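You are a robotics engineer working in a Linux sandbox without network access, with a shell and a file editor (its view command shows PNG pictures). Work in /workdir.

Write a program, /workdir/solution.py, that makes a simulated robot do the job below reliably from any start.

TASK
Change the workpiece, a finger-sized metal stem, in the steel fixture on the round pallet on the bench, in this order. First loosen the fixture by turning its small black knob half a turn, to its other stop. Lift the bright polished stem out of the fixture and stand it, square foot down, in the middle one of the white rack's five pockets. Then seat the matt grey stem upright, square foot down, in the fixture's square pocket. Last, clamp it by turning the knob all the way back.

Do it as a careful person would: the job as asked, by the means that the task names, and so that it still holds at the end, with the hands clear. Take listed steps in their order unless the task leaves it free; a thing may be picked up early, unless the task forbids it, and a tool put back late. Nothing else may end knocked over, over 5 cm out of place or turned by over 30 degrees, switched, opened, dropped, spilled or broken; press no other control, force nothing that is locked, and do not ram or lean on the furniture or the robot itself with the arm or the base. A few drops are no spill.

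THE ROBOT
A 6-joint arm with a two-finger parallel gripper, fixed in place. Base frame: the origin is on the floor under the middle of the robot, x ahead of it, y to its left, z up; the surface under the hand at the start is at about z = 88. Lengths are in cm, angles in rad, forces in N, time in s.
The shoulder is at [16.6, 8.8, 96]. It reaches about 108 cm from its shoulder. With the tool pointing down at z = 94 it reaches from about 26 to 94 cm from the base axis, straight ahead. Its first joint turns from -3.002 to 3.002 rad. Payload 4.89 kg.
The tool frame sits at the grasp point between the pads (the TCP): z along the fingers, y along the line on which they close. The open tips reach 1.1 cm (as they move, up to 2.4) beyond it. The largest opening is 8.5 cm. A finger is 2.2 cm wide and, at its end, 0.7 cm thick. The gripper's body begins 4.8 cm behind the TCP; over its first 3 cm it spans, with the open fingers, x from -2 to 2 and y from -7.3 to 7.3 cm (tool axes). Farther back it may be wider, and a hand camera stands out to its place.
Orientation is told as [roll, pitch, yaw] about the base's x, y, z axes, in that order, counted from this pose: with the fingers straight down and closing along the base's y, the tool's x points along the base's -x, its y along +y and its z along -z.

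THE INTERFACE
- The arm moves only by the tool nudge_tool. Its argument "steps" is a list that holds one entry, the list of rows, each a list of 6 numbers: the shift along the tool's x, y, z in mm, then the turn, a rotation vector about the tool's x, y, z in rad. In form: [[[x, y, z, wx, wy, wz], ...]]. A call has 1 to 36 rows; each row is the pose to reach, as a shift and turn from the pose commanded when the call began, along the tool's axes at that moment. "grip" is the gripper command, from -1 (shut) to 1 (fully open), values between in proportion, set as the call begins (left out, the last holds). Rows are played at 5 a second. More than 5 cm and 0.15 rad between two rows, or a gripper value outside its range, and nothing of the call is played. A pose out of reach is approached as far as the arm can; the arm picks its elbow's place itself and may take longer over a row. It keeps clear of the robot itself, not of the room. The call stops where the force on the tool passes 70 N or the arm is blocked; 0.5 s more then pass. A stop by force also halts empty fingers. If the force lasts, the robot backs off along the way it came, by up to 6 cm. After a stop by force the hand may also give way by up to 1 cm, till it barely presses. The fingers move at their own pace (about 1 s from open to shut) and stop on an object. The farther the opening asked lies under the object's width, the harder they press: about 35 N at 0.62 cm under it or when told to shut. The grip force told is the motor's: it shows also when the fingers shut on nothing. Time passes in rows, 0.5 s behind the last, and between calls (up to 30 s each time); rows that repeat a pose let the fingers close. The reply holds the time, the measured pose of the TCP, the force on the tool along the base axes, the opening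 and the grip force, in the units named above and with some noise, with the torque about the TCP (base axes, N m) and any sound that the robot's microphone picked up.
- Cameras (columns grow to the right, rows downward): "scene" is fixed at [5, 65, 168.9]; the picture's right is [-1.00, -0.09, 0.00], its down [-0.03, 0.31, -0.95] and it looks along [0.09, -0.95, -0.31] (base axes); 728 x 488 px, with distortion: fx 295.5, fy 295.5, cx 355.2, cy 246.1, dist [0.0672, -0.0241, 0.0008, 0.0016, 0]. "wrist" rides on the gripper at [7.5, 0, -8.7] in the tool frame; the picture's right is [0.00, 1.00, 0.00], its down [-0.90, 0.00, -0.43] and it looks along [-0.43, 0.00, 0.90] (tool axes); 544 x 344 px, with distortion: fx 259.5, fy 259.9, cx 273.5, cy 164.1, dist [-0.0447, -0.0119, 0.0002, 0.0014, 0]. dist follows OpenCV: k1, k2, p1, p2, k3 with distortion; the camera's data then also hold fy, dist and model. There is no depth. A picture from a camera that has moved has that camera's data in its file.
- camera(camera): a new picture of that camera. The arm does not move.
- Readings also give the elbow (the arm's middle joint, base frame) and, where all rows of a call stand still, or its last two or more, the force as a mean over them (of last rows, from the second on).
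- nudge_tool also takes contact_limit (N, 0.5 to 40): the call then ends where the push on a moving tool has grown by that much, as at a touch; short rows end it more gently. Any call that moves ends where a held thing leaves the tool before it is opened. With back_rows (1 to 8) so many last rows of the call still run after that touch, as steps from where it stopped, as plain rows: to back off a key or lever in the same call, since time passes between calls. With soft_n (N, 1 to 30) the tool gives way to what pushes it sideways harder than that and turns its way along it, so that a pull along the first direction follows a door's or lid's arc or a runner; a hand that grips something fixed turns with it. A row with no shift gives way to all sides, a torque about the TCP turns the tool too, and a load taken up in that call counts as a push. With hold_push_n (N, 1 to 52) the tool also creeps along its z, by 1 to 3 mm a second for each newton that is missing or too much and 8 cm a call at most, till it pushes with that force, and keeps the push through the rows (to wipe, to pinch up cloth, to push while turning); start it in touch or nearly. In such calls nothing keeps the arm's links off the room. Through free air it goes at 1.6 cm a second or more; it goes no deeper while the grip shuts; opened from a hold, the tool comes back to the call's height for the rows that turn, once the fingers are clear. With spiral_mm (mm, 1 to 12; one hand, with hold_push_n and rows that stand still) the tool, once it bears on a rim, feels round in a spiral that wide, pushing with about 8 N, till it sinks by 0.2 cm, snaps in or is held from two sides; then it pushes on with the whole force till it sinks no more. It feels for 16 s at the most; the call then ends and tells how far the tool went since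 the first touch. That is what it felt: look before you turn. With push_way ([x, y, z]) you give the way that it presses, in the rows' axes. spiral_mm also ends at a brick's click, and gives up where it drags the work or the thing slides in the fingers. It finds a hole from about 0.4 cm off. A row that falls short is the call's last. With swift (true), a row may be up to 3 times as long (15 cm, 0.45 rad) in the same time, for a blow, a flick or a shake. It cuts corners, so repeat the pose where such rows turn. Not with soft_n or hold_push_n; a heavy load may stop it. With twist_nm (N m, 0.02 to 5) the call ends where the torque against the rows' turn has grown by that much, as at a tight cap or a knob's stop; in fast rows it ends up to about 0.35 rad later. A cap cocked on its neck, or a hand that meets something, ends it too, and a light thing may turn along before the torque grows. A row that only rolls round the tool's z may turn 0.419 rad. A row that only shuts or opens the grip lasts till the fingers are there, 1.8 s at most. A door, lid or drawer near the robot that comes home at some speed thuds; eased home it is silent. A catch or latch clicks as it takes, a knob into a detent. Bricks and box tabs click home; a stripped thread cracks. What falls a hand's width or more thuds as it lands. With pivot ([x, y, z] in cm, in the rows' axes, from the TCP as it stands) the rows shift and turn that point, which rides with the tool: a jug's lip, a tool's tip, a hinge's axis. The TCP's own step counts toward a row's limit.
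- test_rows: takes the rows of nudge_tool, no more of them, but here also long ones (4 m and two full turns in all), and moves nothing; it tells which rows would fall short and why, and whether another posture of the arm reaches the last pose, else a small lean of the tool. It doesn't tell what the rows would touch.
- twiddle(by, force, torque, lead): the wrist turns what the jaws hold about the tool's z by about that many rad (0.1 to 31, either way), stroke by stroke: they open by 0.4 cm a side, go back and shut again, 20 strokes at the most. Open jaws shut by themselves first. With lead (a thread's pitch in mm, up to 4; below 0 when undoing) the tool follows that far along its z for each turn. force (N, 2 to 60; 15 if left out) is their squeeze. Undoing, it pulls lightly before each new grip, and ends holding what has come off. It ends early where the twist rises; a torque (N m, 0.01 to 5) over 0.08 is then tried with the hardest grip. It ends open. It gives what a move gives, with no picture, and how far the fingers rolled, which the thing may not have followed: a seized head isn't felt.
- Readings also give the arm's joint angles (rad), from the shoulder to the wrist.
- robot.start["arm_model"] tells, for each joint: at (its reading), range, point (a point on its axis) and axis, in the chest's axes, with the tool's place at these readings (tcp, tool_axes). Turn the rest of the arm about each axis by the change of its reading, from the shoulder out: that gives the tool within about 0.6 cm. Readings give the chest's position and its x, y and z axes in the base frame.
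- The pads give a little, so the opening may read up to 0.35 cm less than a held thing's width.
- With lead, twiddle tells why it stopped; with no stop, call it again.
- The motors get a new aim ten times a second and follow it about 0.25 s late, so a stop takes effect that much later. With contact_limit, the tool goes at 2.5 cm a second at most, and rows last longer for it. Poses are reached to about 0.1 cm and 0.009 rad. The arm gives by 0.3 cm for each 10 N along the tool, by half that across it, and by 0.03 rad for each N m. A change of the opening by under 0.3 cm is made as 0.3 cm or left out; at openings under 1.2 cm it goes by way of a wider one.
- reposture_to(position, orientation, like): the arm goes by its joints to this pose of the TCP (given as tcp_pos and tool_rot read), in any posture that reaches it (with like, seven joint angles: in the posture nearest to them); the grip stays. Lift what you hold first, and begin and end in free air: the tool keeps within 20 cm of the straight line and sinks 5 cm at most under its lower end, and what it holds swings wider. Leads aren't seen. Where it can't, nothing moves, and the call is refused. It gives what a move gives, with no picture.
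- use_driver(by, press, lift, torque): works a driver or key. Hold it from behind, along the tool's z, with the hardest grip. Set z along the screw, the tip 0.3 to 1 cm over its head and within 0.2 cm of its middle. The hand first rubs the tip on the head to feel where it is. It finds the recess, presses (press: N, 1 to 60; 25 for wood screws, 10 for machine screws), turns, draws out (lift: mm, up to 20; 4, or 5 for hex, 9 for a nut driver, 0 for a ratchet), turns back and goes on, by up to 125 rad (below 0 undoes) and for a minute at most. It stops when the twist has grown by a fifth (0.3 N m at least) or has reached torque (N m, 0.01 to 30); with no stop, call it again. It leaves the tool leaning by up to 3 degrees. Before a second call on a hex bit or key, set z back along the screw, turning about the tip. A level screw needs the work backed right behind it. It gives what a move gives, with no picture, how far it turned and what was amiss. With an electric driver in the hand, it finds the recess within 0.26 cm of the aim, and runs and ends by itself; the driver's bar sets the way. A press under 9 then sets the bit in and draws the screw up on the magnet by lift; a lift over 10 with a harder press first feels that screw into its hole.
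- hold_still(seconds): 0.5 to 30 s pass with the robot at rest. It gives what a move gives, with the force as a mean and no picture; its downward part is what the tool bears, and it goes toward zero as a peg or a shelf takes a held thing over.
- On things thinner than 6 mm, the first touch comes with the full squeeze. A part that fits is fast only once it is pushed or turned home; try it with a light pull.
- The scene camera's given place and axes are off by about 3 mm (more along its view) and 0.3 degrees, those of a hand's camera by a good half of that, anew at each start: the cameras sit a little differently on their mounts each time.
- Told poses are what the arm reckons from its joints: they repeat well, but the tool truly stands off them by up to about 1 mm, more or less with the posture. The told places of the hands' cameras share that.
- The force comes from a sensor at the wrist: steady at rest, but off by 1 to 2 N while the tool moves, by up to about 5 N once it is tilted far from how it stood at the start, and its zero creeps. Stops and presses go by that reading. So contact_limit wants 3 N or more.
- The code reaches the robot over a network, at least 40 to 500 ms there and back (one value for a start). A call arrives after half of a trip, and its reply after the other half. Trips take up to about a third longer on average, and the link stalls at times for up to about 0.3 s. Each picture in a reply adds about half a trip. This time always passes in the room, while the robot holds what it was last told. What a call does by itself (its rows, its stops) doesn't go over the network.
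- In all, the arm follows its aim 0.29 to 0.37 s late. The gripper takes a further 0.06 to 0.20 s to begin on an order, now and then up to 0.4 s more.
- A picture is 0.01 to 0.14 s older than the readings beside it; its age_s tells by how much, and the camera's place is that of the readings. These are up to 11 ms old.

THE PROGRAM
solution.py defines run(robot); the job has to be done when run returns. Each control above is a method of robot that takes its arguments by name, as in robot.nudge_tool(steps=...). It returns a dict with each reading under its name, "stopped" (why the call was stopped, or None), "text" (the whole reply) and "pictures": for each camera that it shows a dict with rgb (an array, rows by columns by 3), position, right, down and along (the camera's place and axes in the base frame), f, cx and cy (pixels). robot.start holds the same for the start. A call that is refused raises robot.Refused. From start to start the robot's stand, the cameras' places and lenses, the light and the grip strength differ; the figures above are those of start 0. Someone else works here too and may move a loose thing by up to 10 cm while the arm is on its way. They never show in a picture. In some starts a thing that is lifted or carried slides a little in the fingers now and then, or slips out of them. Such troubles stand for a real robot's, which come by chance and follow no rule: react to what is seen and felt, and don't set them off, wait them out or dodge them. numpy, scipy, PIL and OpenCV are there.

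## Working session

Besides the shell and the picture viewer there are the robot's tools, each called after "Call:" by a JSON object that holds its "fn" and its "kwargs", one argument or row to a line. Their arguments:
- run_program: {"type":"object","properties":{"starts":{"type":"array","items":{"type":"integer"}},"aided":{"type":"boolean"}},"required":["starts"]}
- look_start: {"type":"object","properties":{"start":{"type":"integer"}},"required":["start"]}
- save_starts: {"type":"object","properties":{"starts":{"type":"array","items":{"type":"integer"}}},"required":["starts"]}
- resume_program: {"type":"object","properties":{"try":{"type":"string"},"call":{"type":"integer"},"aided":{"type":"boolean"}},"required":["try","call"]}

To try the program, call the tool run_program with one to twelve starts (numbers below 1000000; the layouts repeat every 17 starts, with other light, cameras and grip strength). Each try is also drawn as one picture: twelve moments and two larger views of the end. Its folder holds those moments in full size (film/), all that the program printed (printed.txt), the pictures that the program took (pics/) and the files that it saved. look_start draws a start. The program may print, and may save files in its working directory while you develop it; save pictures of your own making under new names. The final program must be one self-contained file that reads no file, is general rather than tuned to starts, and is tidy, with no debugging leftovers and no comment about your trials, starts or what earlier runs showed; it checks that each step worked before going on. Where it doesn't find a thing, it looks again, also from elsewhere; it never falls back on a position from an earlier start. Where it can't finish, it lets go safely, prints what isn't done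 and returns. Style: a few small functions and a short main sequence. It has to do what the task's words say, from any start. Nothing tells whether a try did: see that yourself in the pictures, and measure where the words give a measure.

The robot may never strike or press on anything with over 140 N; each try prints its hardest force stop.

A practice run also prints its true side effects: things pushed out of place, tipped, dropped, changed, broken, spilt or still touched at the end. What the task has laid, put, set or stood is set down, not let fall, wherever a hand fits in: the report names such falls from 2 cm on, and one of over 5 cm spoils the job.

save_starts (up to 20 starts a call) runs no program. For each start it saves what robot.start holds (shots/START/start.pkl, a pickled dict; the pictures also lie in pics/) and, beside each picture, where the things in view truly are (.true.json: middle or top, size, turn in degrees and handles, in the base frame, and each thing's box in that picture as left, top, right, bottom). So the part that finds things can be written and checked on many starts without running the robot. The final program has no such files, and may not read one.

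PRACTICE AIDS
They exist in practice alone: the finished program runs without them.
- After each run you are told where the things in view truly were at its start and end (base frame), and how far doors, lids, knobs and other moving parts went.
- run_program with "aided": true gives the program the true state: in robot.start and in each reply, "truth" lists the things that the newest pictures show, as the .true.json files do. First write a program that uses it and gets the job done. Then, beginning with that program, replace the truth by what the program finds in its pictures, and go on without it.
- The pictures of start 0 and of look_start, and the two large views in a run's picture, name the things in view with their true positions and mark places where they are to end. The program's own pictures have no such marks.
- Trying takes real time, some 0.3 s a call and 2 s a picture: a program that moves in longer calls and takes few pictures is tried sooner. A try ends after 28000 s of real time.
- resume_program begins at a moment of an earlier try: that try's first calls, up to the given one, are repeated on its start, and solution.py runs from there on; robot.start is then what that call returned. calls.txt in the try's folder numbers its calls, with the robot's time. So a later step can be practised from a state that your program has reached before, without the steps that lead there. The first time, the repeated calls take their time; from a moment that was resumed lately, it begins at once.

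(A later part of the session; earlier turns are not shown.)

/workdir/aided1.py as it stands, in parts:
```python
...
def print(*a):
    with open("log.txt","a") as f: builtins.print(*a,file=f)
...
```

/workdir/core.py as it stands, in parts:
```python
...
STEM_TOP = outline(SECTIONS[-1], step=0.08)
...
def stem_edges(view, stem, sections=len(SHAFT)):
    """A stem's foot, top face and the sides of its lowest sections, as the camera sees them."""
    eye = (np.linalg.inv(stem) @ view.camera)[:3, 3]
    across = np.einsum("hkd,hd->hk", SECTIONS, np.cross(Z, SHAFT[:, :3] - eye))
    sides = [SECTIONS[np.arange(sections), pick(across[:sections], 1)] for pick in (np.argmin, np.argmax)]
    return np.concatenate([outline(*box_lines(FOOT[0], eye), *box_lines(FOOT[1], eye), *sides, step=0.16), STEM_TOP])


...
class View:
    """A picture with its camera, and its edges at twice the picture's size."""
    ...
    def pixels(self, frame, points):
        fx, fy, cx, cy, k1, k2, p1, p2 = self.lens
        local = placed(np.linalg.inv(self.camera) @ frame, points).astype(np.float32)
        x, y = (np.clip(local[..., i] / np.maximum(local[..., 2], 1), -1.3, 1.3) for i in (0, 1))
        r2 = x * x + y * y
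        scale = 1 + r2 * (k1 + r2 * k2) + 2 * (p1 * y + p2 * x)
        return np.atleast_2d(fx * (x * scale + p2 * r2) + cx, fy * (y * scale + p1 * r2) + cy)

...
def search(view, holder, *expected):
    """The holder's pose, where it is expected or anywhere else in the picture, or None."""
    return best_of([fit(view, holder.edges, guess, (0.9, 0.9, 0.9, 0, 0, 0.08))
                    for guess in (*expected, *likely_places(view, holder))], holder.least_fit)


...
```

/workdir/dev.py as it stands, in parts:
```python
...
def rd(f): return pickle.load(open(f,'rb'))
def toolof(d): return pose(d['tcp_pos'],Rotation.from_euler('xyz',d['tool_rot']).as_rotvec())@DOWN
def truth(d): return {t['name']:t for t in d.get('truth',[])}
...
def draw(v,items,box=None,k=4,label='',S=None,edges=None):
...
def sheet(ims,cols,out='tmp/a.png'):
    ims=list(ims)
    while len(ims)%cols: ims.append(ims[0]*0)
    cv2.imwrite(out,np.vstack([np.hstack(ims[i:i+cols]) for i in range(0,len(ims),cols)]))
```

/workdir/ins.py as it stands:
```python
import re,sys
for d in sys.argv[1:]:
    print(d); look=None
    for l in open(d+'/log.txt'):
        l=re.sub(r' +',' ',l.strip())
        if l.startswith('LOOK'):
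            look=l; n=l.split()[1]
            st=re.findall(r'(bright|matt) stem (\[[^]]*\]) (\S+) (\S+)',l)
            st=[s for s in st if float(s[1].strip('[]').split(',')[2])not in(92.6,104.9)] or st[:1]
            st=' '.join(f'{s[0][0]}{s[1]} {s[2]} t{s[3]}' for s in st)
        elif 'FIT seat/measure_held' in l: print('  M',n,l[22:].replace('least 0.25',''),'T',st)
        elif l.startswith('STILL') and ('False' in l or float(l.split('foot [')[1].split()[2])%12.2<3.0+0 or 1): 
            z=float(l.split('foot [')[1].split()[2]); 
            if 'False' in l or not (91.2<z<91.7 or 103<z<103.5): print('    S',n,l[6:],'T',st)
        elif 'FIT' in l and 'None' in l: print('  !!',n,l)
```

Call:
{"fn": "run_program", "kwargs": {
  "starts": [16,19,20,21,22,23,24,25,26,27,28,29],
  "aided": true
}}

```text
start 16: the program ran to its end; ended at 340 s after 141 calls; force stops 0; side effects: none; picture: runs/014_start16/film.png
truly, at the start (base frame, cm): fixture knob middle [80.7, 6.6, 102.6], turned to -0.0 degrees (shut 0.0, open 180.0); bright stem middle [89.2, 6.7, 104.9], turned 90.0 degrees; finished rack third pocket top [58.5, 5.0, 88.8], turned -90.0 degrees; matt stem middle [68.4, 4.9, 92.6], turned -90.0 degrees; fixture pocket top [89.0, 6.6, 101.0], turned 90.0 degrees; digital scale tare button middle [56.7, -23.5, 89.9], slid to -0.0 (shut 0.0, open 0.2)
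truly, at the end (base frame, cm): fixture knob middle [80.7, 6.6, 102.6], turned to 0.0 degrees (shut 0.0, open 180.0); bright stem middle [58.6, 5.1, 92.6], turned 91.0 degrees; finished rack third pocket top [58.5, 5.0, 88.8], turned -90.0 degrees; matt stem middle [89.0, 6.6, 104.9], turned -90.0 degrees; fixture pocket top [89.0, 6.6, 101.0], turned 90.0 degrees; fixture jaw middle [87.2, 6.6, 101.7], slid to 0.01 (shut 0.0, open 0.5); fixture pallet middle [85.0, 7.0, 96.6], turned 90.0 degrees; steel parts dish middle [93.0, -12.5, 90.1], turned -90.0 degrees; raw rack middle [68.5, 5.0, 89.2], turned -90.0 degrees; oil pad tin middle [83.0, -21.5, 89.1], turned -90.0 degrees; gauge pin middle [62.0, 23.0, 91.8], turned -90.0 degrees; oil dauber middle [95.0, -24.2, 91.4], turned -90.0 degrees; finished rack middle [58.5, 5.0, 89.2], turned -90.0 degrees; gauge pin middle [62.0, 27.0, 91.8], turned -90.0 degrees; digital scale middle [65.3, -18.0, 88.9], turned -90.0 degrees; gauge pin middle [62.0, 31.0, 91.8], turned -90.0 degrees
truly, parts that move: fixture knob turns from 0 (shut) to 180 (open) degrees: -0 at the start, -0 to 180 on the way, 0 at the end; digital scale tare button slides from 0 (shut) to 2 (open) mm: -0 at the start, -0 to -0 on the way, -0 at the end; fixture jaw slides from 0 (shut) to 5 (open) mm: 0.1 at the start, 0.1 to 5.2 on the way, 0.1 at the end; start button slides from 0 (shut) to 4 (open) mm: -0 at the start, -0 to -0 on the way, -0 at the end; right bench drawer slides from 0 (shut) to 360 (open) mm: 0 at the start, 0 to 0 on the way, 0 at the end; chuck switch turns from 0 (shut) to 90 (open) degrees: 0 at the start, 0 to 0 on the way, 0 at the end
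Done: the workpiece is changed.

start 19: the program ran to its end; ended at 330 s after 145 calls; force stops 0; side effects: none; picture: runs/014_start19/film.png
truly, at the start (base frame, cm): fixture knob middle [80.7, 6.6, 102.6], turned to -0.0 degrees (shut 0.0, open 180.0); bright stem middle [89.2, 6.7, 104.9], turned 90.0 degrees; finished rack third pocket top [58.5, 5.0, 88.8], turned -90.0 degrees; matt stem middle [68.4, 4.9, 92.6], turned -90.0 degrees; fixture pocket top [89.0, 6.6, 101.0], turned 90.0 degrees
truly, at the end (base frame, cm): fixture knob middle [80.7, 6.6, 102.6], turned to -0.0 degrees (shut 0.0, open 180.0); bright stem middle [58.6, 5.1, 92.6], turned 91.0 degrees; finished rack third pocket top [58.5, 5.0, 88.8], turned -90.0 degrees; matt stem middle [89.0, 6.5, 104.9], turned -90.0 degrees; fixture pocket top [89.0, 6.6, 101.0], turned 90.0 degrees; fixture jaw middle [87.2, 6.6, 101.7], slid to 0.01 (shut 0.0, open 0.5); fixture pallet middle [85.0, 7.0, 96.6], turned 90.0 degrees; steel parts dish middle [93.0, -12.5, 90.1], turned -90.0 degrees; raw rack middle [68.5, 5.0, 89.2], turned -90.0 degrees; oil pad tin middle [83.0, -21.5, 89.1], turned -90.0 degrees; gauge pin middle [62.0, 23.0, 91.8], turned -90.0 degrees; oil dauber middle [95.0, -24.2, 91.4], turned -90.0 degrees; finished rack middle [58.5, 5.0, 89.2], turned -90.0 degrees; gauge pin middle [62.0, 27.0, 91.8], turned -90.0 degrees; digital scale middle [65.3, -18.0, 88.9], turned -90.0 degrees; gauge pin middle [62.0, 31.0, 91.8], turned -90.0 degrees
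truly, parts that move: fixture knob turns from 0 (shut) to 180 (open) degrees: -0 at the start, -0 to 180 on the way, -0 at the end; fixture jaw slides from 0 (shut) to 5 (open) mm: 0.1 at the start, 0.1 to 5.2 on the way, 0.1 at the end; digital scale tare button slides from 0 (shut) to 2 (open) mm: -0 at the start, -0 to -0 on the way, -0 at the end; start button slides from 0 (shut) to 4 (open) mm: -0 at the start, -0 to -0 on the way, -0 at the end; right bench drawer slides from 0 (shut) to 360 (open) mm: 0 at the start, 0 to 0 on the way, 0 at the end; chuck switch turns from 0 (shut) to 90 (open) degrees: 0 at the start, 0 to 0 on the way, 0 at the end
Done: the workpiece is changed.

start 20: the program ran to its end; ended at 373 s after 141 calls; force stops 0; side effects: none; picture: runs/014_start20/film.png
truly, at the start (base frame, cm): fixture knob middle [80.7, 11.6, 102.6], turned to -0.0 degrees (shut 0.0, open 180.0); bright stem middle [89.2, 11.7, 104.9], turned 90.0 degrees; finished rack third pocket top [58.5, 10.0, 88.8], turned -90.0 degrees; matt stem middle [68.4, 9.9, 92.6], turned -90.0 degrees; fixture pocket top [89.0, 11.6, 101.0], turned 90.0 degrees
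truly, at the end (base frame, cm): fixture knob middle [80.7, 11.6, 102.6], turned to 0.0 degrees (shut 0.0, open 180.0); bright stem middle [58.6, 10.1, 92.6], turned 91.0 degrees; finished rack third pocket top [58.5, 10.0, 88.8], turned -90.0 degrees; matt stem middle [89.0, 11.5, 104.9], turned -90.0 degrees; fixture pocket top [89.0, 11.6, 101.0], turned 90.0 degrees; fixture jaw middle [87.2, 11.6, 101.7], slid to 0.01 (shut 0.0, open 0.5); fixture pallet middle [85.0, 12.0, 96.6], turned 90.0 degrees; steel parts dish middle [93.0, -7.5, 90.1], turned -90.0 degrees; raw rack middle [68.5, 10.0, 89.2], turned -90.0 degrees; oil pad tin middle [83.0, -16.5, 89.1], turned -90.0 degrees; gauge pin middle [62.0, 28.0, 91.8], turned -90.0 degrees; oil dauber middle [95.0, -19.2, 91.4], turned -90.0 degrees; finished rack middle [58.5, 10.0, 89.2], turned -90.0 degrees; gauge pin middle [62.0, 32.0, 91.8], turned -90.0 degrees; digital scale middle [65.3, -13.0, 88.9], turned -90.0 degrees; gauge pin middle [62.0, 36.0, 91.8], turned -90.0 degrees
truly, parts that move: fixture knob turns from 0 (shut) to 180 (open) degrees: -0 at the start, -0 to 180 on the way, 0 at the end; digital scale tare button slides from 0 (shut) to 2 (open) mm: -0 at the start, -0 to -0 on the way, -0 at the end; start button slides from 0 (shut) to 4 (open) mm: -0 at the start, -0 to -0 on the way, -0 at the end; fixture jaw slides from 0 (shut) to 5 (open) mm: 0.1 at the start, 0.1 to 5.2 on the way, 0.1 at the end; chuck switch turns from 0 (shut) to 90 (open) degrees: 0 at the start, 0 to 0 on the way, 0 at the end; right bench drawer slides from 0 (shut) to 360 (open) mm: 0 at the start, 0 to 0 on the way, 0 at the end
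Done: the workpiece is changed.

start 21: the program ran to its end; ended at 320 s after 139 calls; force stops 0; side effects: none; picture: runs/014_start21/film.png
truly, at the start (base frame, cm): fixture knob middle [80.7, 1.6, 102.6], turned to -0.0 degrees (shut 0.0, open 180.0); bright stem middle [89.2, 1.7, 104.9], turned 90.0 degrees; finished rack third pocket top [58.5, 0.0, 88.8], turned -90.0 degrees; matt stem middle [68.4, -0.1, 92.6], turned -90.0 degrees; fixture pocket top [89.0, 1.6, 101.0], turned 90.0 degrees
truly, at the end (base frame, cm): fixture knob middle [80.7, 1.6, 102.6], turned to 0.0 degrees (shut 0.0, open 180.0); bright stem middle [58.6, 0.0, 92.6], turned 90.0 degrees; finished rack third pocket top [58.5, 0.0, 88.8], turned -90.0 degrees; matt stem middle [89.0, 1.5, 104.9], turned -90.0 degrees; fixture pocket top [89.0, 1.6, 101.0], turned 90.0 degrees; fixture jaw middle [87.2, 1.6, 101.7], slid to 0.01 (shut 0.0, open 0.5); fixture pallet middle [85.0, 2.0, 96.6], turned 90.0 degrees; steel parts dish middle [93.0, -17.5, 90.1], turned -90.0 degrees; raw rack middle [68.5, 0.0, 89.2], turned -90.0 degrees; oil pad tin middle [83.0, -26.5, 89.1], turned -90.0 degrees; gauge pin middle [62.0, 18.0, 91.8], turned -90.0 degrees; oil dauber middle [95.0, -29.2, 91.4], turned -90.0 degrees; finished rack middle [58.5, 0.0, 89.2], turned -90.0 degrees; gauge pin middle [62.0, 22.0, 91.8], turned -90.0 degrees; gauge pin middle [62.0, 26.0, 91.8], turned -90.0 degrees; pin holder middle [62.0, 24.0, 89.4], turned -90.0 degrees
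truly, parts that move: fixture knob turns from 0 (shut) to 180 (open) degrees: -0 at the start, -0 to 180 on the way, 0 at the end; fixture jaw slides from 0 (shut) to 5 (open) mm: 0.1 at the start, 0.1 to 5.2 on the way, 0.1 at the end; digital scale tare button slides from 0 (shut) to 2 (open) mm: -0 at the start, -0 to -0 on the way, -0 at the end; chuck switch turns from 0 (shut) to 90 (open) degrees: 0 at the start, 0 to 0 on the way, 0 at the end
Done: the workpiece is changed.

start 22: the program ran to its end; ended at 339 s after 141 calls; force stops 0; side effects: none; picture: runs/014_start22/film.png
truly, at the start (base frame, cm): fixture knob middle [80.7, 6.6, 102.6], turned to -0.0 degrees (shut 0.0, open 180.0); bright stem middle [89.2, 6.7, 104.9], turned 90.0 degrees; finished rack third pocket top [58.5, 5.0, 88.8], turned -90.0 degrees; matt stem middle [68.4, 4.9, 92.6], turned -90.0 degrees; fixture pocket top [89.0, 6.6, 101.0], turned 90.0 degrees
truly, at the end (base frame, cm): fixture knob middle [80.7, 6.6, 102.6], turned to -0.0 degrees (shut 0.0, open 180.0); bright stem middle [58.5, 5.1, 92.6], turned 92.0 degrees; finished rack third pocket top [58.5, 5.0, 88.8], turned -90.0 degrees; matt stem middle [89.0, 6.5, 104.9], turned -90.0 degrees; fixture pocket top [89.0, 6.6, 101.0], turned 90.0 degrees; fixture jaw middle [87.2, 6.6, 101.7], slid to 0.01 (shut 0.0, open 0.5); fixture pallet middle [85.0, 7.0, 96.6], turned 90.0 degrees; steel parts dish middle [93.0, -12.5, 90.1], turned -90.0 degrees; raw rack middle [68.5, 5.0, 89.2], turned -90.0 degrees; oil pad tin middle [83.0, -21.5, 89.1], turned -90.0 degrees; gauge pin middle [62.0, 23.0, 91.8], turned -90.0 degrees; oil dauber middle [95.0, -24.2, 91.4], turned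 -90.0 degrees; finished rack middle [58.5, 5.0, 89.2], turned -90.0 degrees; gauge pin middle [62.0, 27.0, 91.8], turned -90.0 degrees; digital scale middle [65.3, -18.0, 88.9], turned -90.0 degrees; gauge pin middle [62.0, 31.0, 91.8], turned -90.0 degrees
truly, parts that move: fixture knob turns from 0 (shut) to 180 (open) degrees: -0 at the start, -0 to 180 on the way, -0 at the end; fixture jaw slides from 0 (shut) to 5 (open) mm: 0.1 at the start, 0.1 to 5.2 on the way, 0.1 at the end; digital scale tare button slides from 0 (shut) to 2 (open) mm: -0 at the start, -0 to -0 on the way, -0 at the end; start button slides from 0 (shut) to 4 (open) mm: -0 at the start, -0 to -0 on the way, -0 at the end; right bench drawer slides from 0 (shut) to 360 (open) mm: 0 at the start, 0 to 0 on the way, 0 at the end; chuck switch turns from 0 (shut) to 90 (open) degrees: 0 at the start, 0 to 0 on the way, 0 at the end
Done: the workpiece is changed.

start 23: the program ran to its end; ended at 321 s after 139 calls; force stops 0; side effects: none; picture: runs/014_start23/film.png
truly, at the start (base frame, cm): fixture knob middle [80.7, 11.6, 102.6], turned to -0.0 degrees (shut 0.0, open 180.0); bright stem middle [89.2, 11.7, 104.9], turned 90.0 degrees; finished rack third pocket top [58.5, 10.0, 88.8], turned -90.0 degrees; matt stem middle [68.4, 9.9, 92.6], turned -90.0 degrees; fixture pocket top [89.0, 11.6, 101.0], turned 90.0 degrees
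truly, at the end (base frame, cm): fixture knob middle [80.7, 11.6, 102.6], turned to 0.0 degrees (shut 0.0, open 180.0); bright stem middle [58.6, 10.0, 92.6], turned 90.0 degrees; finished rack third pocket top [58.5, 10.0, 88.8], turned -90.0 degrees; matt stem middle [89.0, 11.6, 104.9], turned -90.0 degrees; fixture pocket top [89.0, 11.6, 101.0], turned 90.0 degrees; fixture jaw middle [87.2, 11.6, 101.7], slid to 0.01 (shut 0.0, open 0.5); fixture pallet middle [85.0, 12.0, 96.6], turned 90.0 degrees; steel parts dish middle [93.0, -7.5, 90.1], turned -90.0 degrees; raw rack middle [68.5, 10.0, 89.2], turned -90.0 degrees; oil pad tin middle [83.0, -16.5, 89.1], turned -90.0 degrees; gauge pin middle [62.0, 28.0, 91.8], turned -90.0 degrees; oil dauber middle [95.0, -19.2, 91.4], turned -90.0 degrees; finished rack middle [58.5, 10.0, 89.2], turned -90.0 degrees; gauge pin middle [62.0, 32.0, 91.8], turned -90.0 degrees; digital scale middle [65.3, -13.0, 88.9], turned -90.0 degrees; gauge pin middle [62.0, 36.0, 91.8], turned -90.0 degrees
truly, parts that move: fixture knob turns from 0 (shut) to 180 (open) degrees: -0 at the start, -0 to 180 on the way, 0 at the end; fixture jaw slides from 0 (shut) to 5 (open) mm: 0.1 at the start, 0.1 to 5.2 on the way, 0.1 at the end; digital scale tare button slides from 0 (shut) to 2 (open) mm: -0 at the start, -0 to -0 on the way, -0 at the end; start button slides from 0 (shut) to 4 (open) mm: -0 at the start, -0 to -0 on the way, -0 at the end; chuck switch turns from 0 (shut) to 90 (open) degrees: 0 at the start, 0 to 0 on the way, 0 at the end; right bench drawer slides from 0 (shut) to 360 (open) mm: 0 at the start, 0 to 0 on the way, 0 at the end
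Done: the workpiece is changed.

start 24: the program ran to its end; ended at 352 s after 145 calls; force stops 0; side effects: none; picture: runs/014_start24/film.png
truly, at the start (base frame, cm): fixture knob middle [80.7, 1.6, 102.6], turned to -0.0 degrees (shut 0.0, open 180.0); bright stem middle [89.2, 1.7, 104.9], turned 90.0 degrees; finished rack third pocket top [58.5, 0.0, 88.8], turned -90.0 degrees; matt stem middle [68.4, -0.1, 92.6], turned -90.0 degrees; fixture pocket top [89.0, 1.6, 101.0], turned 90.0 degrees; digital scale tare button middle [56.7, -28.5, 89.9], slid to -0.0 (shut 0.0, open 0.2); ink pad middle [60.5, -41.0, 88.6], turned -92.0 degrees
truly, at the end (base frame, cm): fixture knob middle [80.7, 1.6, 102.6], turned to -0.0 degrees (shut 0.0, open 180.0); bright stem middle [58.5, 0.2, 92.6], turned 93.0 degrees; finished rack third pocket top [58.5, 0.0, 88.8], turned -90.0 degrees; matt stem middle [89.0, 1.5, 104.9], turned -90.0 degrees; fixture pocket top [89.0, 1.6, 101.0], turned 90.0 degrees; fixture jaw middle [87.2, 1.6, 101.7], slid to 0.01 (shut 0.0, open 0.5); fixture pallet middle [85.0, 2.0, 96.6], turned 90.0 degrees; steel parts dish middle [93.0, -17.5, 90.1], turned -90.0 degrees; raw rack middle [68.5, 0.0, 89.2], turned -90.0 degrees; oil pad tin middle [83.0, -26.5, 89.1], turned -90.0 degrees; gauge pin middle [62.0, 18.0, 91.8], turned -90.0 degrees; oil dauber middle [95.0, -29.2, 91.4], turned -90.0 degrees; finished rack middle [58.5, 0.0, 89.2], turned -90.0 degrees; gauge pin middle [62.0, 22.0, 91.8], turned -90.0 degrees; digital scale middle [65.3, -23.0, 88.9], turned -90.0 degrees; gauge pin middle [62.0, 26.0, 91.8], turned -90.0 degrees
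truly, parts that move: fixture knob turns from 0 (shut) to 180 (open) degrees: -0 at the start, -0 to 180 on the way, -0 at the end; digital scale tare button slides from 0 (shut) to 2 (open) mm: -0 at the start, -0 to -0 on the way, -0 at the end; fixture jaw slides from 0 (shut) to 5 (open) mm: 0.1 at the start, 0.1 to 5.2 on the way, 0.1 at the end; start button slides from 0 (shut) to 4 (open) mm: -0 at the start, -0 to -0 on the way, -0 at the end; right bench drawer slides from 0 (shut) to 360 (open) mm: 0 at the start, 0 to 0 on the way, 0 at the end; chuck switch turns from 0 (shut) to 90 (open) degrees: 0 at the start, 0 to 0 on the way, 0 at the end
Done: the workpiece is changed.

start 25: the program ran to its end; ended at 380 s after 180 calls; force stops 0; side effects: none; picture: runs/014_start25/film.png
truly, at the start (base frame, cm): fixture knob middle [80.7, 6.6, 102.6], turned to -0.0 degrees (shut 0.0, open 180.0); bright stem middle [89.2, 6.7, 104.9], turned 90.0 degrees; finished rack third pocket top [58.5, 5.0, 88.8], turned -90.0 degrees; matt stem middle [68.4, 4.9, 92.6], turned -90.0 degrees; fixture pocket top [89.0, 6.6, 101.0], turned 90.0 degrees
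truly, at the end (base frame, cm): fixture knob middle [80.7, 6.6, 102.6], turned to 0.0 degrees (shut 0.0, open 180.0); bright stem middle [58.5, 5.1, 92.6], turned 89.0 degrees; finished rack third pocket top [58.5, 5.0, 88.8], turned -90.0 degrees; matt stem middle [89.0, 6.6, 104.9], turned -90.0 degrees; fixture pocket top [89.0, 6.6, 101.0], turned 90.0 degrees; fixture jaw middle [87.2, 6.6, 101.7], slid to 0.01 (shut 0.0, open 0.5); fixture pallet middle [85.0, 7.0, 96.6], turned 90.0 degrees; steel parts dish middle [93.0, -12.5, 90.1], turned -90.0 degrees; raw rack middle [68.5, 5.0, 89.2], turned -90.0 degrees; oil pad tin middle [83.0, -21.5, 89.1], turned -90.0 degrees; gauge pin middle [62.0, 23.0, 91.8], turned -90.0 degrees; oil dauber middle [95.0, -24.2, 91.4], turned -90.0 degrees; finished rack middle [58.5, 5.0, 89.2], turned -90.0 degrees; gauge pin middle [62.0, 27.0, 91.8], turned -90.0 degrees; digital scale middle [65.3, -18.0, 88.9], turned -90.0 degrees; pin holder middle [62.0, 29.0, 89.4], turned -90.0 degrees
truly, parts that move: fixture knob turns from 0 (shut) to 180 (open) degrees: -0 at the start, -0 to 180 on the way, 0 at the end; digital scale tare button slides from 0 (shut) to 2 (open) mm: -0 at the start, -0 to -0 on the way, -0 at the end; fixture jaw slides from 0 (shut) to 5 (open) mm: 0.1 at the start, 0.1 to 5.2 on the way, 0.1 at the end; start button slides from 0 (shut) to 4 (open) mm: -0 at the start, -0 to -0 on the way, -0 at the end; right bench drawer slides from 0 (shut) to 360 (open) mm: 0 at the start, 0 to 0 on the way, 0 at the end; chuck switch turns from 0 (shut) to 90 (open) degrees: 0 at the start, 0 to 0 on the way, 0 at the end
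Done: the workpiece is changed.

start 26: the program ran to its end; ended at 328 s after 147 calls; force stops 0; side effects: none; picture: runs/014_start26/film.png
truly, at the start (base frame, cm): fixture knob middle [80.7, 11.6, 102.6], turned to -0.0 degrees (shut 0.0, open 180.0); bright stem middle [89.2, 11.7, 104.9], turned 90.0 degrees; finished rack third pocket top [58.5, 10.0, 88.8], turned -90.0 degrees; matt stem middle [68.4, 9.9, 92.6], turned -90.0 degrees; fixture pocket top [89.0, 11.6, 101.0], turned 90.0 degrees
truly, at the end (base frame, cm): fixture knob middle [80.7, 11.6, 102.6], turned to -0.0 degrees (shut 0.0, open 180.0); bright stem middle [58.6, 10.1, 92.6], turned 91.0 degrees; finished rack third pocket top [58.5, 10.0, 88.8], turned -90.0 degrees; matt stem middle [89.0, 11.5, 104.9], turned -90.0 degrees; fixture pocket top [89.0, 11.6, 101.0], turned 90.0 degrees; fixture jaw middle [87.2, 11.6, 101.7], slid to 0.01 (shut 0.0, open 0.5); fixture pallet middle [85.0, 12.0, 96.6], turned 90.0 degrees; steel parts dish middle [93.0, -7.5, 90.1], turned -90.0 degrees; raw rack middle [68.5, 10.0, 89.2], turned -90.0 degrees; oil pad tin middle [83.0, -16.5, 89.1], turned -90.0 degrees; gauge pin middle [62.0, 28.0, 91.8], turned -90.0 degrees; oil dauber middle [95.0, -19.2, 91.4], turned -90.0 degrees; finished rack middle [58.5, 10.0, 89.2], turned -90.0 degrees; gauge pin middle [62.0, 32.0, 91.8], turned -90.0 degrees; digital scale middle [65.3, -13.0, 88.9], turned -90.0 degrees; gauge pin middle [62.0, 36.0, 91.8], turned -90.0 degrees
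truly, parts that move: fixture knob turns from 0 (shut) to 180 (open) degrees: -0 at the start, -0 to 180 on the way, -0 at the end; digital scale tare button slides from 0 (shut) to 2 (open) mm: -0 at the start, -0 to -0 on the way, -0 at the end; start button slides from 0 (shut) to 4 (open) mm: -0 at the start, -0 to -0 on the way, -0 at the end; fixture jaw slides from 0 (shut) to 5 (open) mm: 0.1 at the start, 0.1 to 5.2 on the way, 0.1 at the end; chuck switch turns from 0 (shut) to 90 (open) degrees: 0 at the start, 0 to 0 on the way, 0 at the end; right bench drawer slides from 0 (shut) to 360 (open) mm: 0 at the start, 0 to 0 on the way, 0 at the end
Done: the workpiece is changed.

start 27: the program ran to its end; ended at 312 s after 139 calls; force stops 0; side effects: none; picture: runs/014_start27/film.png
truly, at the start (base frame, cm): fixture knob middle [80.7, 1.6, 102.6], turned to -0.0 degrees (shut 0.0, open 180.0); bright stem middle [89.2, 1.7, 104.9], turned 90.0 degrees; finished rack third pocket top [58.5, 0.0, 88.8], turned -90.0 degrees; matt stem middle [68.4, -0.1, 92.6], turned -90.0 degrees; fixture pocket top [89.0, 1.6, 101.0], turned 90.0 degrees
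truly, at the end (base frame, cm): fixture knob middle [80.7, 1.6, 102.6], turned to 0.0 degrees (shut 0.0, open 180.0); bright stem middle [58.6, 0.1, 92.6], turned 90.0 degrees; finished rack third pocket top [58.5, 0.0, 88.8], turned -90.0 degrees; matt stem middle [89.0, 1.5, 104.9], turned -90.0 degrees; fixture pocket top [89.0, 1.6, 101.0], turned 90.0 degrees; fixture jaw middle [87.2, 1.6, 101.7], slid to 0.01 (shut 0.0, open 0.5); fixture pallet middle [85.0, 2.0, 96.6], turned 90.0 degrees; steel parts dish middle [93.0, -17.5, 90.1], turned -90.0 degrees; raw rack middle [68.5, 0.0, 89.2], turned -90.0 degrees; oil pad tin middle [83.0, -26.5, 89.1], turned -90.0 degrees; gauge pin middle [62.0, 18.0, 91.8], turned -90.0 degrees; oil dauber middle [95.0, -29.2, 91.4], turned -90.0 degrees; finished rack middle [58.5, 0.0, 89.2], turned -90.0 degrees; gauge pin middle [62.0, 22.0, 91.8], turned -90.0 degrees; digital scale middle [65.3, -23.0, 88.9], turned -90.0 degrees; pin holder middle [62.0, 24.0, 89.4], turned -90.0 degrees
truly, parts that move: fixture knob turns from 0 (shut) to 180 (open) degrees: -0 at the start, -0 to 180 on the way, 0 at the end; digital scale tare button slides from 0 (shut) to 2 (open) mm: -0 at the start, -0 to -0 on the way, -0 at the end; fixture jaw slides from 0 (shut) to 5 (open) mm: 0.1 at the start, 0.1 to 5.2 on the way, 0.1 at the end; chuck switch turns from 0 (shut) to 90 (open) degrees: 0 at the start, 0 to 0 on the way, 0 at the end
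Done: the workpiece is changed.

start 28: the program ran to its end; ended at 392 s after 184 calls; force stops 0; side effects: none; picture: runs/014_start28/film.png
truly, at the start (base frame, cm): fixture knob middle [80.7, 6.6, 102.6], turned to -0.0 degrees (shut 0.0, open 180.0); bright stem middle [89.2, 6.7, 104.9], turned 90.0 degrees; finished rack third pocket top [58.5, 5.0, 88.8], turned -90.0 degrees; matt stem middle [68.4, 4.9, 92.6], turned -90.0 degrees; fixture pocket top [89.0, 6.6, 101.0], turned 90.0 degrees
truly, at the end (base frame, cm): fixture knob middle [80.7, 6.6, 102.6], turned to -0.0 degrees (shut 0.0, open 180.0); bright stem middle [58.5, 5.1, 92.6], turned 90.0 degrees; finished rack third pocket top [58.5, 5.0, 88.8], turned -90.0 degrees; matt stem middle [89.0, 6.6, 104.9], turned -90.0 degrees; fixture pocket top [89.0, 6.6, 101.0], turned 90.0 degrees; fixture jaw middle [87.2, 6.6, 101.7], slid to 0.01 (shut 0.0, open 0.5); fixture pallet middle [85.0, 7.0, 96.6], turned 90.0 degrees; steel parts dish middle [93.0, -12.5, 90.1], turned -90.0 degrees; raw rack middle [68.5, 5.0, 89.2], turned -90.0 degrees; oil pad tin middle [83.0, -21.5, 89.1], turned -90.0 degrees; gauge pin middle [62.0, 23.0, 91.8], turned -90.0 degrees; oil dauber middle [95.0, -24.2, 91.4], turned -90.0 degrees; finished rack middle [58.5, 5.0, 89.2], turned -90.0 degrees; gauge pin middle [62.0, 27.0, 91.8], turned -90.0 degrees; digital scale middle [65.3, -18.0, 88.9], turned -90.0 degrees; gauge pin middle [62.0, 31.0, 91.8], turned -90.0 degrees
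truly, parts that move: fixture knob turns from 0 (shut) to 180 (open) degrees: -0 at the start, -0 to 180 on the way, -0 at the end; digital scale tare button slides from 0 (shut) to 2 (open) mm: -0 at the start, -0 to -0 on the way, -0 at the end; fixture jaw slides from 0 (shut) to 5 (open) mm: 0.1 at the start, 0.1 to 5.2 on the way, 0.1 at the end; start button slides from 0 (shut) to 4 (open) mm: -0 at the start, -0 to -0 on the way, -0 at the end; right bench drawer slides from 0 (shut) to 360 (open) mm: 0 at the start, 0 to 0 on the way, 0 at the end; chuck switch turns from 0 (shut) to 90 (open) degrees: 0 at the start, 0 to 0 on the way, 0 at the end
Done: the workpiece is changed.

start 29: the program ran to its end; ended at 309 s after 139 calls; force stops 0; side effects: none; picture: runs/014_start29/film.png
truly, at the start (base frame, cm): fixture knob middle [80.7, 1.6, 102.6], turned to -0.0 degrees (shut 0.0, open 180.0); bright stem middle [89.2, 1.7, 104.9], turned 90.0 degrees; finished rack third pocket top [58.5, 0.0, 88.8], turned -90.0 degrees; matt stem middle [68.4, -0.1, 92.6], turned -90.0 degrees; fixture pocket top [89.0, 1.6, 101.0], turned 90.0 degrees
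truly, at the end (base frame, cm): fixture knob middle [80.7, 1.6, 102.6], turned to 0.0 degrees (shut 0.0, open 180.0); bright stem middle [58.5, 0.0, 92.6], turned 90.0 degrees; finished rack third pocket top [58.5, 0.0, 88.8], turned -90.0 degrees; matt stem middle [89.0, 1.6, 104.9], turned -90.0 degrees; fixture pocket top [89.0, 1.6, 101.0], turned 90.0 degrees; fixture jaw middle [87.2, 1.6, 101.7], slid to 0.01 (shut 0.0, open 0.5); fixture pallet middle [85.0, 2.0, 96.6], turned 90.0 degrees; steel parts dish middle [93.0, -17.5, 90.1], turned -90.0 degrees; raw rack middle [68.5, 0.0, 89.2], turned -90.0 degrees; oil pad tin middle [83.0, -26.5, 89.1], turned -90.0 degrees; gauge pin middle [62.0, 18.0, 91.8], turned -90.0 degrees; oil dauber middle [95.0, -29.2, 91.4], turned -90.0 degrees; finished rack middle [58.5, 0.0, 89.2], turned -90.0 degrees; gauge pin middle [62.0, 22.0, 91.8], turned -90.0 degrees; digital scale middle [65.3, -23.0, 88.9], turned -90.0 degrees; pin holder middle [62.0, 24.0, 89.4], turned -90.0 degrees
truly, parts that move: fixture knob turns from 0 (shut) to 180 (open) degrees: -0 at the start, -0 to 180 on the way, 0 at the end; digital scale tare button slides from 0 (shut) to 2 (open) mm: -0 at the start, -0 to -0 on the way, -0 at the end; fixture jaw slides from 0 (shut) to 5 (open) mm: 0.1 at the start, 0.1 to 5.2 on the way, 0.1 at the end; start button slides from 0 (shut) to 4 (open) mm: -0 at the start, -0 to -0 on the way, -0 at the end; chuck switch turns from 0 (shut) to 90 (open) degrees: 0 at the start, 0 to 0 on the way, 0 at the end; right bench drawer slides from 0 (shut) to 360 (open) mm: 0 at the start, 0 to 0 on the way, 0 at the end
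Done: the workpiece is changed.
```

```bash
cd /workdir; cat > st.sh <<'E'
for d in "$@"; do echo $d $(grep MARK $d/log.txt | awk '{print $2}') '| knobF' $(grep "stroke_knob" $d/log.txt | sed 's/.*F \[\([^]]*\)\].*/\1/' | tr -d , | awk '{f=sqrt($1*$1+$2*$2+$3*$3); if(f>m)m=f} END{printf "%.1f",m}') 'grip' $(grep "stroke_knob.*twist" $d/log.txt | head -1| sed 's/.* w [0-9.]* \([0-9.]*\).*/\1/') '| stand' $(grep "FIT.*standing" $d/log.txt | sed 's/.*stem \[\([0-9.]*\).*/\1/') '| held' $(grep "FIT.*measure_held" $d/log.txt | sed 's/.*held \[\([0-9.]*\).*/\1/') '| descents' $(grep -c STILL $d/log.txt); done
E
bash st.sh runs/014_*; python ins.py runs/014_start2{4,5,6,8} runs/014_start19 | grep -v survey
```

```text
runs/014_start16 0.4 -0.0 -179.7 179.9 -0.9 | knobF 3.5 grip 14.4 | stand 0.31 0.41 0.48 0.4 0.4 | held 0.47 0.43 | descents 4
runs/014_start19 0.1 -0.2 179.9 179.8 -0.2 | knobF 5.1 grip 43.2 | stand 0.32 0.36 0.47 0.43 0.4 | held 0.51 0.41 | descents 6
runs/014_start20 -0.4 -0.8 -179.8 -179.8 -0.1 | knobF 4.7 grip 29.0 | stand 0.36 0.39 0.49 0.38 0.36 | held 0.43 0.43 | descents 4
runs/014_start21 0.1 -0.2 -179.8 -179.5 0.3 | knobF 2.9 grip 18.7 | stand 0.34 0.41 0.43 0.37 0.39 | held 0.44 0.4 | descents 4
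runs/014_start22 0.5 0.5 179.7 -179.7 -0.2 | knobF 3.8 grip 26.2 | stand 0.33 0.39 0.45 0.36 0.36 | held 0.45 0.42 | descents 4
runs/014_start23 -0.2 0.0 -179.9 179.9 -0.4 | knobF 5.1 grip 26.4 | stand 0.37 0.36 0.39 0.37 0.33 | held 0.44 0.39 | descents 4
runs/014_start24 -0.2 -0.0 179.9 180.0 0.0 | knobF 3.6 grip 23.6 | stand 0.33 0.36 0.47 0.37 0.37 | held 0.44 0.42 | descents 4
runs/014_start25 0.2 0.1 179.5 179.6 -0.7 | knobF 3.8 grip 26.4 | stand 0.31 0.37 0.44 0.39 0.39 | held 0.43 0.36 0.41 | descents 14
runs/014_start26 -0.0 0.3 -179.9 -179.9 0.2 | knobF 2.6 grip 22.4 | stand 0.32 0.39 0.46 0.36 0.38 | held 0.43 0.41 | descents 6
runs/014_start27 -0.2 -0.2 179.4 -179.9 0.1 | knobF 6.4 grip 18.5 | stand 0.39 0.39 0.46 0.35 0.36 | held 0.52 0.41 | descents 4
runs/014_start28 -0.1 0.1 180.0 -179.4 -0.2 | knobF 4.3 grip 28.5 | stand 0.33 0.35 0.47 0.44 0.41 | held 0.47 0.45 0.41 0.36 | descents 13
runs/014_start29 0.2 -0.0 -179.9 -179.9 0.3 | knobF 3.0 grip 20.3 | stand 0.34 0.32 0.42 0.37 0.37 | held 0.44 0.39 | descents 4
runs/014_start24
  !! 4 FIT read_knob/approach/search [0.19 0.17 0.16] least 0.25 None
  M 15 [0.44]  [57.39 -0.25 94.8 -1.25 0.52 3.42] flip1 T b[57.5, 0.0, 98.7] 95.0 t1
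    S 17 True 0.02 foot [58.37 -0.02 88.75 0.16 -0.08 -0.31] T b[58.5, 0.1, 92.7] 92.0 t1
  M 24 [0.42]  [ 88.15 1.51 106.68 0.44 0.1 -0.86] flip0 T m[88.0, 1.5, 110.6] -89.0 t1
    S 26 True 0.02 foot [ 88.98 1.48 100.93 -0.06 0.21 -0.36] T b[58.5, 0.2, 92.6] 93.0 t0
runs/014_start25
  M 14 [0.43]  [57.72 4.86 94.96 -0.68 -2.14 4.62] flip1 T b[57.6, 5.0, 98.8] 94.0 t3
    S 16 True 0.03 foot [58.49 4.95 88.77 -0.16 0.2 -0.09] T b[58.5, 5.1, 92.7] 89.0 t0
  M 23 [0.36]  [ 88.28 6.6 105.87 1.13 0.01 2.69] flip0 T m[88.1, 6.5, 109.7] -84.0 t1
    S 25 True 0.04 foot [ 89.03 6.57 101.57 -0.03 0.08 -0.42] T m[88.8, 6.6, 105.4] -87.0 t0
    S 27 True 0.01 foot [ 88.92 6.59 102.29 0.08 0.25 -0.4 ] T m[88.8, 6.6, 106.1] -87.0 t0
    S 29 True 0.02 foot [ 89.04 6.66 102.25 0.08 0.13 0.12] T m[88.9, 6.7, 106.1] -87.0 t0
    S 31 True 0.03 foot [ 88.98 6.45 102.31 -0.32 -0.2 0.07] T m[88.8, 6.4, 106.1] -87.0 t0
    S 33 False 0.15 foot [ 89.13 6.63 102.3 -0.04 0.02 -0.42] T m[89.2, 6.6, 106.1] -88.0 t2
  M 37 [0.41]  [ 88.12 6.58 106.74 0.33 1.61 0.23] flip0 T m[88.1, 6.6, 110.6] -87.0 t2
    S 39 True 0.04 foot [ 89.01 6.62 101.09 0.06 -0.1 -0.8 ] T b[58.5, 5.1, 92.6] 89.0 t0
runs/014_start26
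  M 14 [0.43]  [57.46 9.86 94.83 -0.94 -0.09 2.77] flip1 T b[57.5, 10.1, 98.8] 94.0 t1
    S 16 True 0.04 foot [58.52 9.89 88.7 -0.25 0.23 -0.2 ] T b[58.6, 10.1, 92.7] 91.0 t0
  M 23 [0.41]  [ 88.09 11.55 106.58 0.65 0.12 -0.21] flip0 T m[87.9, 11.5, 110.6] -88.0 t1
    S 25 True 0.06 foot [ 88.99 11.46 101.42 -0.01 0.1 -0.21] T m[88.8, 11.5, 105.4] -88.0 t0
    S 27 True 0.04 foot [ 89.01 11.47 100.91 -0.01 -0.02 -0.1 ] T b[58.6, 10.1, 92.6] 91.0 t0
runs/014_start28
  M 14 [0.47]  [57.64 4.93 94.94 -0.9 0.03 1.17] flip1 T b[57.7, 5.0, 98.8] 91.0 t0
    S 15 False 1.47 foot [58.5 5. 91.41 0.38 -0.07 0.07] T b[58.4, 5.0, 95.3] 92.0 t3
  M 19 [0.45]  [57.76 4.91 95. -0.15 -5.59 2.17] flip1 T b[57.4, 5.0, 98.9] 92.0 t5
    S 21 True 0.0 foot [58.51 5. 88.78 0.02 -0.2 -0.1 ] T b[58.5, 5.0, 92.7] 90.0 t0
  M 28 [0.41]  [ 88.02 6.59 106.67 0.31 2.75 2.04] flip0 T m[88.0, 6.5, 110.5] -86.0 t3
    S 30 True 0.03 foot [ 88.91 6.66 102.31 -0.06 -0.06 -0.19] T m[88.7, 6.6, 106.1] -88.0 t0
    S 32 True 0.02 foot [ 88.98 6.68 102.29 -0.06 -0.06 -0.13] T m[88.8, 6.6, 106.1] -88.0 t0
    S 34 False 0.15 foot [ 88.93 6.74 102.43 -0.22 0.23 -0.13] T m[88.8, 6.7, 106.3] -88.0 t2
  M 38 [0.36]  [ 88. 6.64 106.79 0.29 1.97 1.17] flip0 T m[87.9, 6.5, 110.7] -88.0 t2
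    S 40 True 0.06 foot [ 89.06 6.68 102.2 0. -0.43 -0.33] T m[88.8, 6.6, 106.1] -89.0 t0
    S 42 True 0.07 foot [ 89.03 6.66 101.1 0.39 -0.1 -0.37] T b[58.5, 5.1, 92.6] 90.0 t0
runs/014_start19
  M 14 [0.51]  [57.51 4.92 94.8 -0.54 0.09 3.29] flip1 T b[57.6, 5.0, 98.7] 93.0 t0
    S 16 True 0.01 foot [58.58 4.98 88.77 0.08 -0.41 -0.03] T b[58.6, 5.0, 92.7] 90.0 t1
  M 23 [0.41]  [ 88.18 6.51 106.59 0.37 0.19 -0.83] flip0 T m[87.9, 6.4, 110.5] -88.0 t0
    S 25 True 0.03 foot [ 89.05 6.55 101.46 -0.13 -0.1 -0.34] T m[88.8, 6.5, 105.4] -88.0 t0
    S 27 True 0.02 foot [ 89.09 6.55 100.97 -0.02 0.01 0.15] T b[58.6, 5.1, 92.6] 91.0 t0
```

```bash
cd /workdir; cat > desc.py <<'E'
import re,sys,numpy as np
rows=[]
for d in sys.argv[1:]:
    L=[re.sub(r' +',' ',l.strip()) for l in open(d+'/log.txt')]
    k=0
    for i,l in enumerate(L):
        if l.startswith('FIT seat/insert') and 'None' not in l: fr=np.array(re.findall(r'\[([^]]*)\]',l)[1].split(),float)
        if l.startswith('FIT seat/measure'): k=0
        if l.startswith('STILL') and L[i-1].startswith('LOOK'):
            foot=np.array(l.split('foot [')[1].rstrip(']').split(),float)
            name='matt' if foot[0]>80 else 'bright'
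            m=re.search(name+r' stem (\[[^]]*\]) (\S+) (\S+)',L[i-1]); c=np.array(eval(m[1]))
            y0=round((fr[1]-(1.6 if name=='matt' else 0))/5)*5+(1.6 if name=='matt' else 0); x0=89 if name=='matt' else 58.5
            rows.append((name,d[5:],k,foot[0]-fr[0],foot[1]-fr[1],foot[2]-fr[2],c[0]-x0,c[1]-y0,float(m[2]),float(m[3]),fr[0]-x0,fr[1]-y0)); k+=1
for name in ('matt','bright'):
    R=[r for r in rows if r[0]==name]
    dep=1.2 if name=='matt' else 1.6
    for r in R:
        if name=='matt' or r[5]>0.35-dep: print(r[1],r[2],'est-frame %5.2f %5.2f %5.2f | true %4.1f %4.1f yaw %4.0f t%.0f | frame %5.2f %5.2f'%r[3:],'' if r[5]<0.35-dep else 'MISS')
    A=np.array([r[3:] for r in R if r[2]==0]); print(name,len(A),'mean',A.mean(0).round(2),'sd',A.std(0).round(2))
E
python desc.py runs/011* runs/013_* runs/014_*
```

```text
011_start3 0 est-frame -0.07  0.07 -0.04 | true -0.2  0.0 yaw  -87 t0 | frame  0.01 -0.02 MISS
011_start3 1 est-frame  0.00  0.02 -1.17 | true -0.1  0.0 yaw  -87 t0 | frame  0.01 -0.02 
013_start12 0 est-frame  0.00  0.01 -1.23 | true -0.1 -0.1 yaw  -88 t0 | frame  0.00 -0.04 
013_start13 0 est-frame  0.01 -0.01 -1.18 | true -0.2 -0.1 yaw  -88 t0 | frame  0.05 -0.03 
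013_start13 0 est-frame  0.05  0.02 -1.20 | true -0.1 -0.1 yaw  -89 t0 | frame  0.04 -0.04 
013_start14 0 est-frame  0.02  0.02 -1.19 | true -0.1  0.0 yaw  -87 t0 | frame  0.07  0.05 
013_start15 0 est-frame -0.02  0.00 -1.20 | true -0.1 -0.1 yaw  -90 t0 | frame  0.08 -0.05 
013_start16 0 est-frame  0.03  0.02 -1.25 | true -0.1 -0.1 yaw  -88 t0 | frame  0.08 -0.07 
013_start17 0 est-frame  0.07 -0.05 -1.24 | true  0.0 -0.1 yaw  -88 t0 | frame  0.07  0.02 
013_start18 0 est-frame -0.02  0.03 -0.02 | true -0.1  0.0 yaw  -87 t0 | frame  0.04 -0.04 MISS
013_start18 1 est-frame -0.04 -0.04 -1.19 | true -0.1 -0.1 yaw  -87 t0 | frame  0.02 -0.03 
013_start19 0 est-frame  0.05  0.00 -1.18 | true -0.1 -0.1 yaw  -87 t0 | frame  0.03  0.01 
014_start16 0 est-frame  0.01  0.04 -1.25 | true -0.2  0.0 yaw  -88 t0 | frame  0.10 -0.08 
014_start19 0 est-frame  0.01 -0.06 -0.77 | true -0.2 -0.1 yaw  -88 t0 | frame  0.04  0.01 MISS
014_start19 1 est-frame  0.04 -0.06 -1.26 | true -0.2 -0.1 yaw  -87 t0 | frame  0.05  0.01 
014_start20 0 est-frame -0.04  0.01 -1.20 | true -0.2 -0.1 yaw  -89 t0 | frame  0.06  0.06 
014_start21 0 est-frame  0.01 -0.03 -1.26 | true -0.2 -0.1 yaw  -88 t0 | frame  0.05 -0.03 
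014_start22 0 est-frame  0.06 -0.03 -1.23 | true -0.1 -0.1 yaw  -87 t1 | frame  0.10 -0.08 
014_start23 0 est-frame -0.01  0.03 -1.28 | true -0.1 -0.1 yaw  -87 t1 | frame  0.05  0.03 
014_start24 0 est-frame  0.02 -0.03 -1.26 | true -0.2 -0.1 yaw  -88 t0 | frame -0.04 -0.09 
014_start25 0 est-frame  0.04 -0.02 -0.72 | true -0.2  0.0 yaw  -87 t0 | frame -0.01 -0.01 MISS
014_start25 1 est-frame -0.07  0.01 -0.02 | true -0.2  0.0 yaw  -87 t0 | frame -0.01 -0.02 MISS
014_start25 2 est-frame  0.04  0.08 -0.05 | true -0.1  0.1 yaw  -87 t0 | frame  0.00 -0.02 MISS
014_start25 3 est-frame -0.02 -0.13  0.02 | true -0.2 -0.2 yaw  -87 t0 | frame  0.00 -0.02 MISS
014_start25 4 est-frame  0.15  0.05  0.01 | true  0.2  0.0 yaw  -88 t2 | frame -0.02 -0.02 MISS
014_start25 0 est-frame  0.00  0.03 -1.20 | true -0.2  0.0 yaw  -88 t0 | frame  0.01 -0.01 
014_start26 0 est-frame -0.03  0.01 -0.72 | true -0.2 -0.1 yaw  -88 t0 | frame  0.02 -0.15 MISS
014_start26 1 est-frame -0.01 -0.01 -1.22 | true -0.2 -0.1 yaw  -88 t0 | frame  0.02 -0.12 
014_start27 0 est-frame -0.05 -0.03 -1.25 | true -0.2 -0.1 yaw  -89 t0 | frame  0.02 -0.04 
014_start28 0 est-frame -0.08  0.03  0.02 | true -0.3  0.0 yaw  -88 t0 | frame -0.01  0.03 MISS
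014_start28 1 est-frame -0.02  0.04  0.03 | true -0.2  0.0 yaw  -88 t0 | frame  0.00  0.04 MISS
014_start28 2 est-frame -0.09  0.10  0.15 | true -0.2  0.1 yaw  -88 t2 | frame  0.02  0.04 MISS
014_start28 0 est-frame  0.02  0.05 -0.09 | true -0.2  0.0 yaw  -89 t0 | frame  0.04  0.03 MISS
014_start28 1 est-frame  0.02  0.04 -1.17 | true -0.2  0.0 yaw  -89 t0 | frame  0.01  0.02 
014_start29 0 est-frame  0.02  0.05 -1.17 | true -0.1 -0.1 yaw  -89 t1 | frame  0.04 -0.10 
matt 24 mean [ 0.0e+00  1.0e-02 -9.6e-01 -1.5e-01 -7.0e-02 -8.8e+01  1.2e-01  4.0e-02
 -3.0e-02] sd [0.04 0.03 0.45 0.06 0.05 0.82 0.33 0.03 0.05]
013_start13 0 est-frame -0.06 -0.04 -0.07 | true -0.1  0.1 yaw   90 t0 | frame  0.05 -0.06 MISS
013_start14 0 est-frame -0.04 -0.02 -0.32 | true -0.4  0.1 yaw   89 t3 | frame  0.02  0.05 MISS
bright 25 mean [ 2.000e-02 -0.000e+00 -1.520e+00  1.000e-02  5.000e-02  9.008e+01
  8.000e-01  1.000e-02 -3.000e-02] sd [0.04 0.03 0.39 0.1  0.05 0.74 0.89 0.04 0.05]
```

```bash
cd /workdir; cat > held.py <<'E'
from dev import *
import sys
def cases(pattern):
    for d in sorted(glob.glob(pattern)):
        fs=sorted(glob.glob(d+'/v*.pkl')); D=[rd(f) for f in fs]
        for i in range(2,len(D)-1):
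            if all('measure_held' in D[j]['who'] for j in (i-2,i-1,i)) and 'measure_held' not in D[i+1]['who']:
                vs=[View(D[j]['pictures']['wrist'],D[j]['mount']) for j in (i-2,i-1,i)]
                tool=toolof(D[i]); name='matt stem' if tool[0,3]>75 else 'bright stem'
                yield d[5:],name,vs[-1],np.mean([v.edges for v in vs],0),tool@D[i]['held'],tool@D[i+1]['held'],truth(D[i])[name]
if __name__=='__main__':
    ims=[]
    for d,name,v,e,g,est,t in cases('runs/014_start2[0-3]'):
        if name[0]=='m':
            m=stem_edges(v,est,3)[:-len(STEM_TOP)]
            ims.append(draw(v,[(est,m)],label=d,S=(380,420),edges=e)); 
            uv=np.concatenate(v.pixels(est,m.reshape(-1,3))).T; box=(*np.maximum(uv.min(0)-12,0).astype(int),*np.minimum(uv.max(0)+12,[544,344]).astype(int))
            ims.append(draw(v,[],box=box,S=(380,420)))
    sheet(ims,4)
E
python held.py
```

```text
(no output)
```

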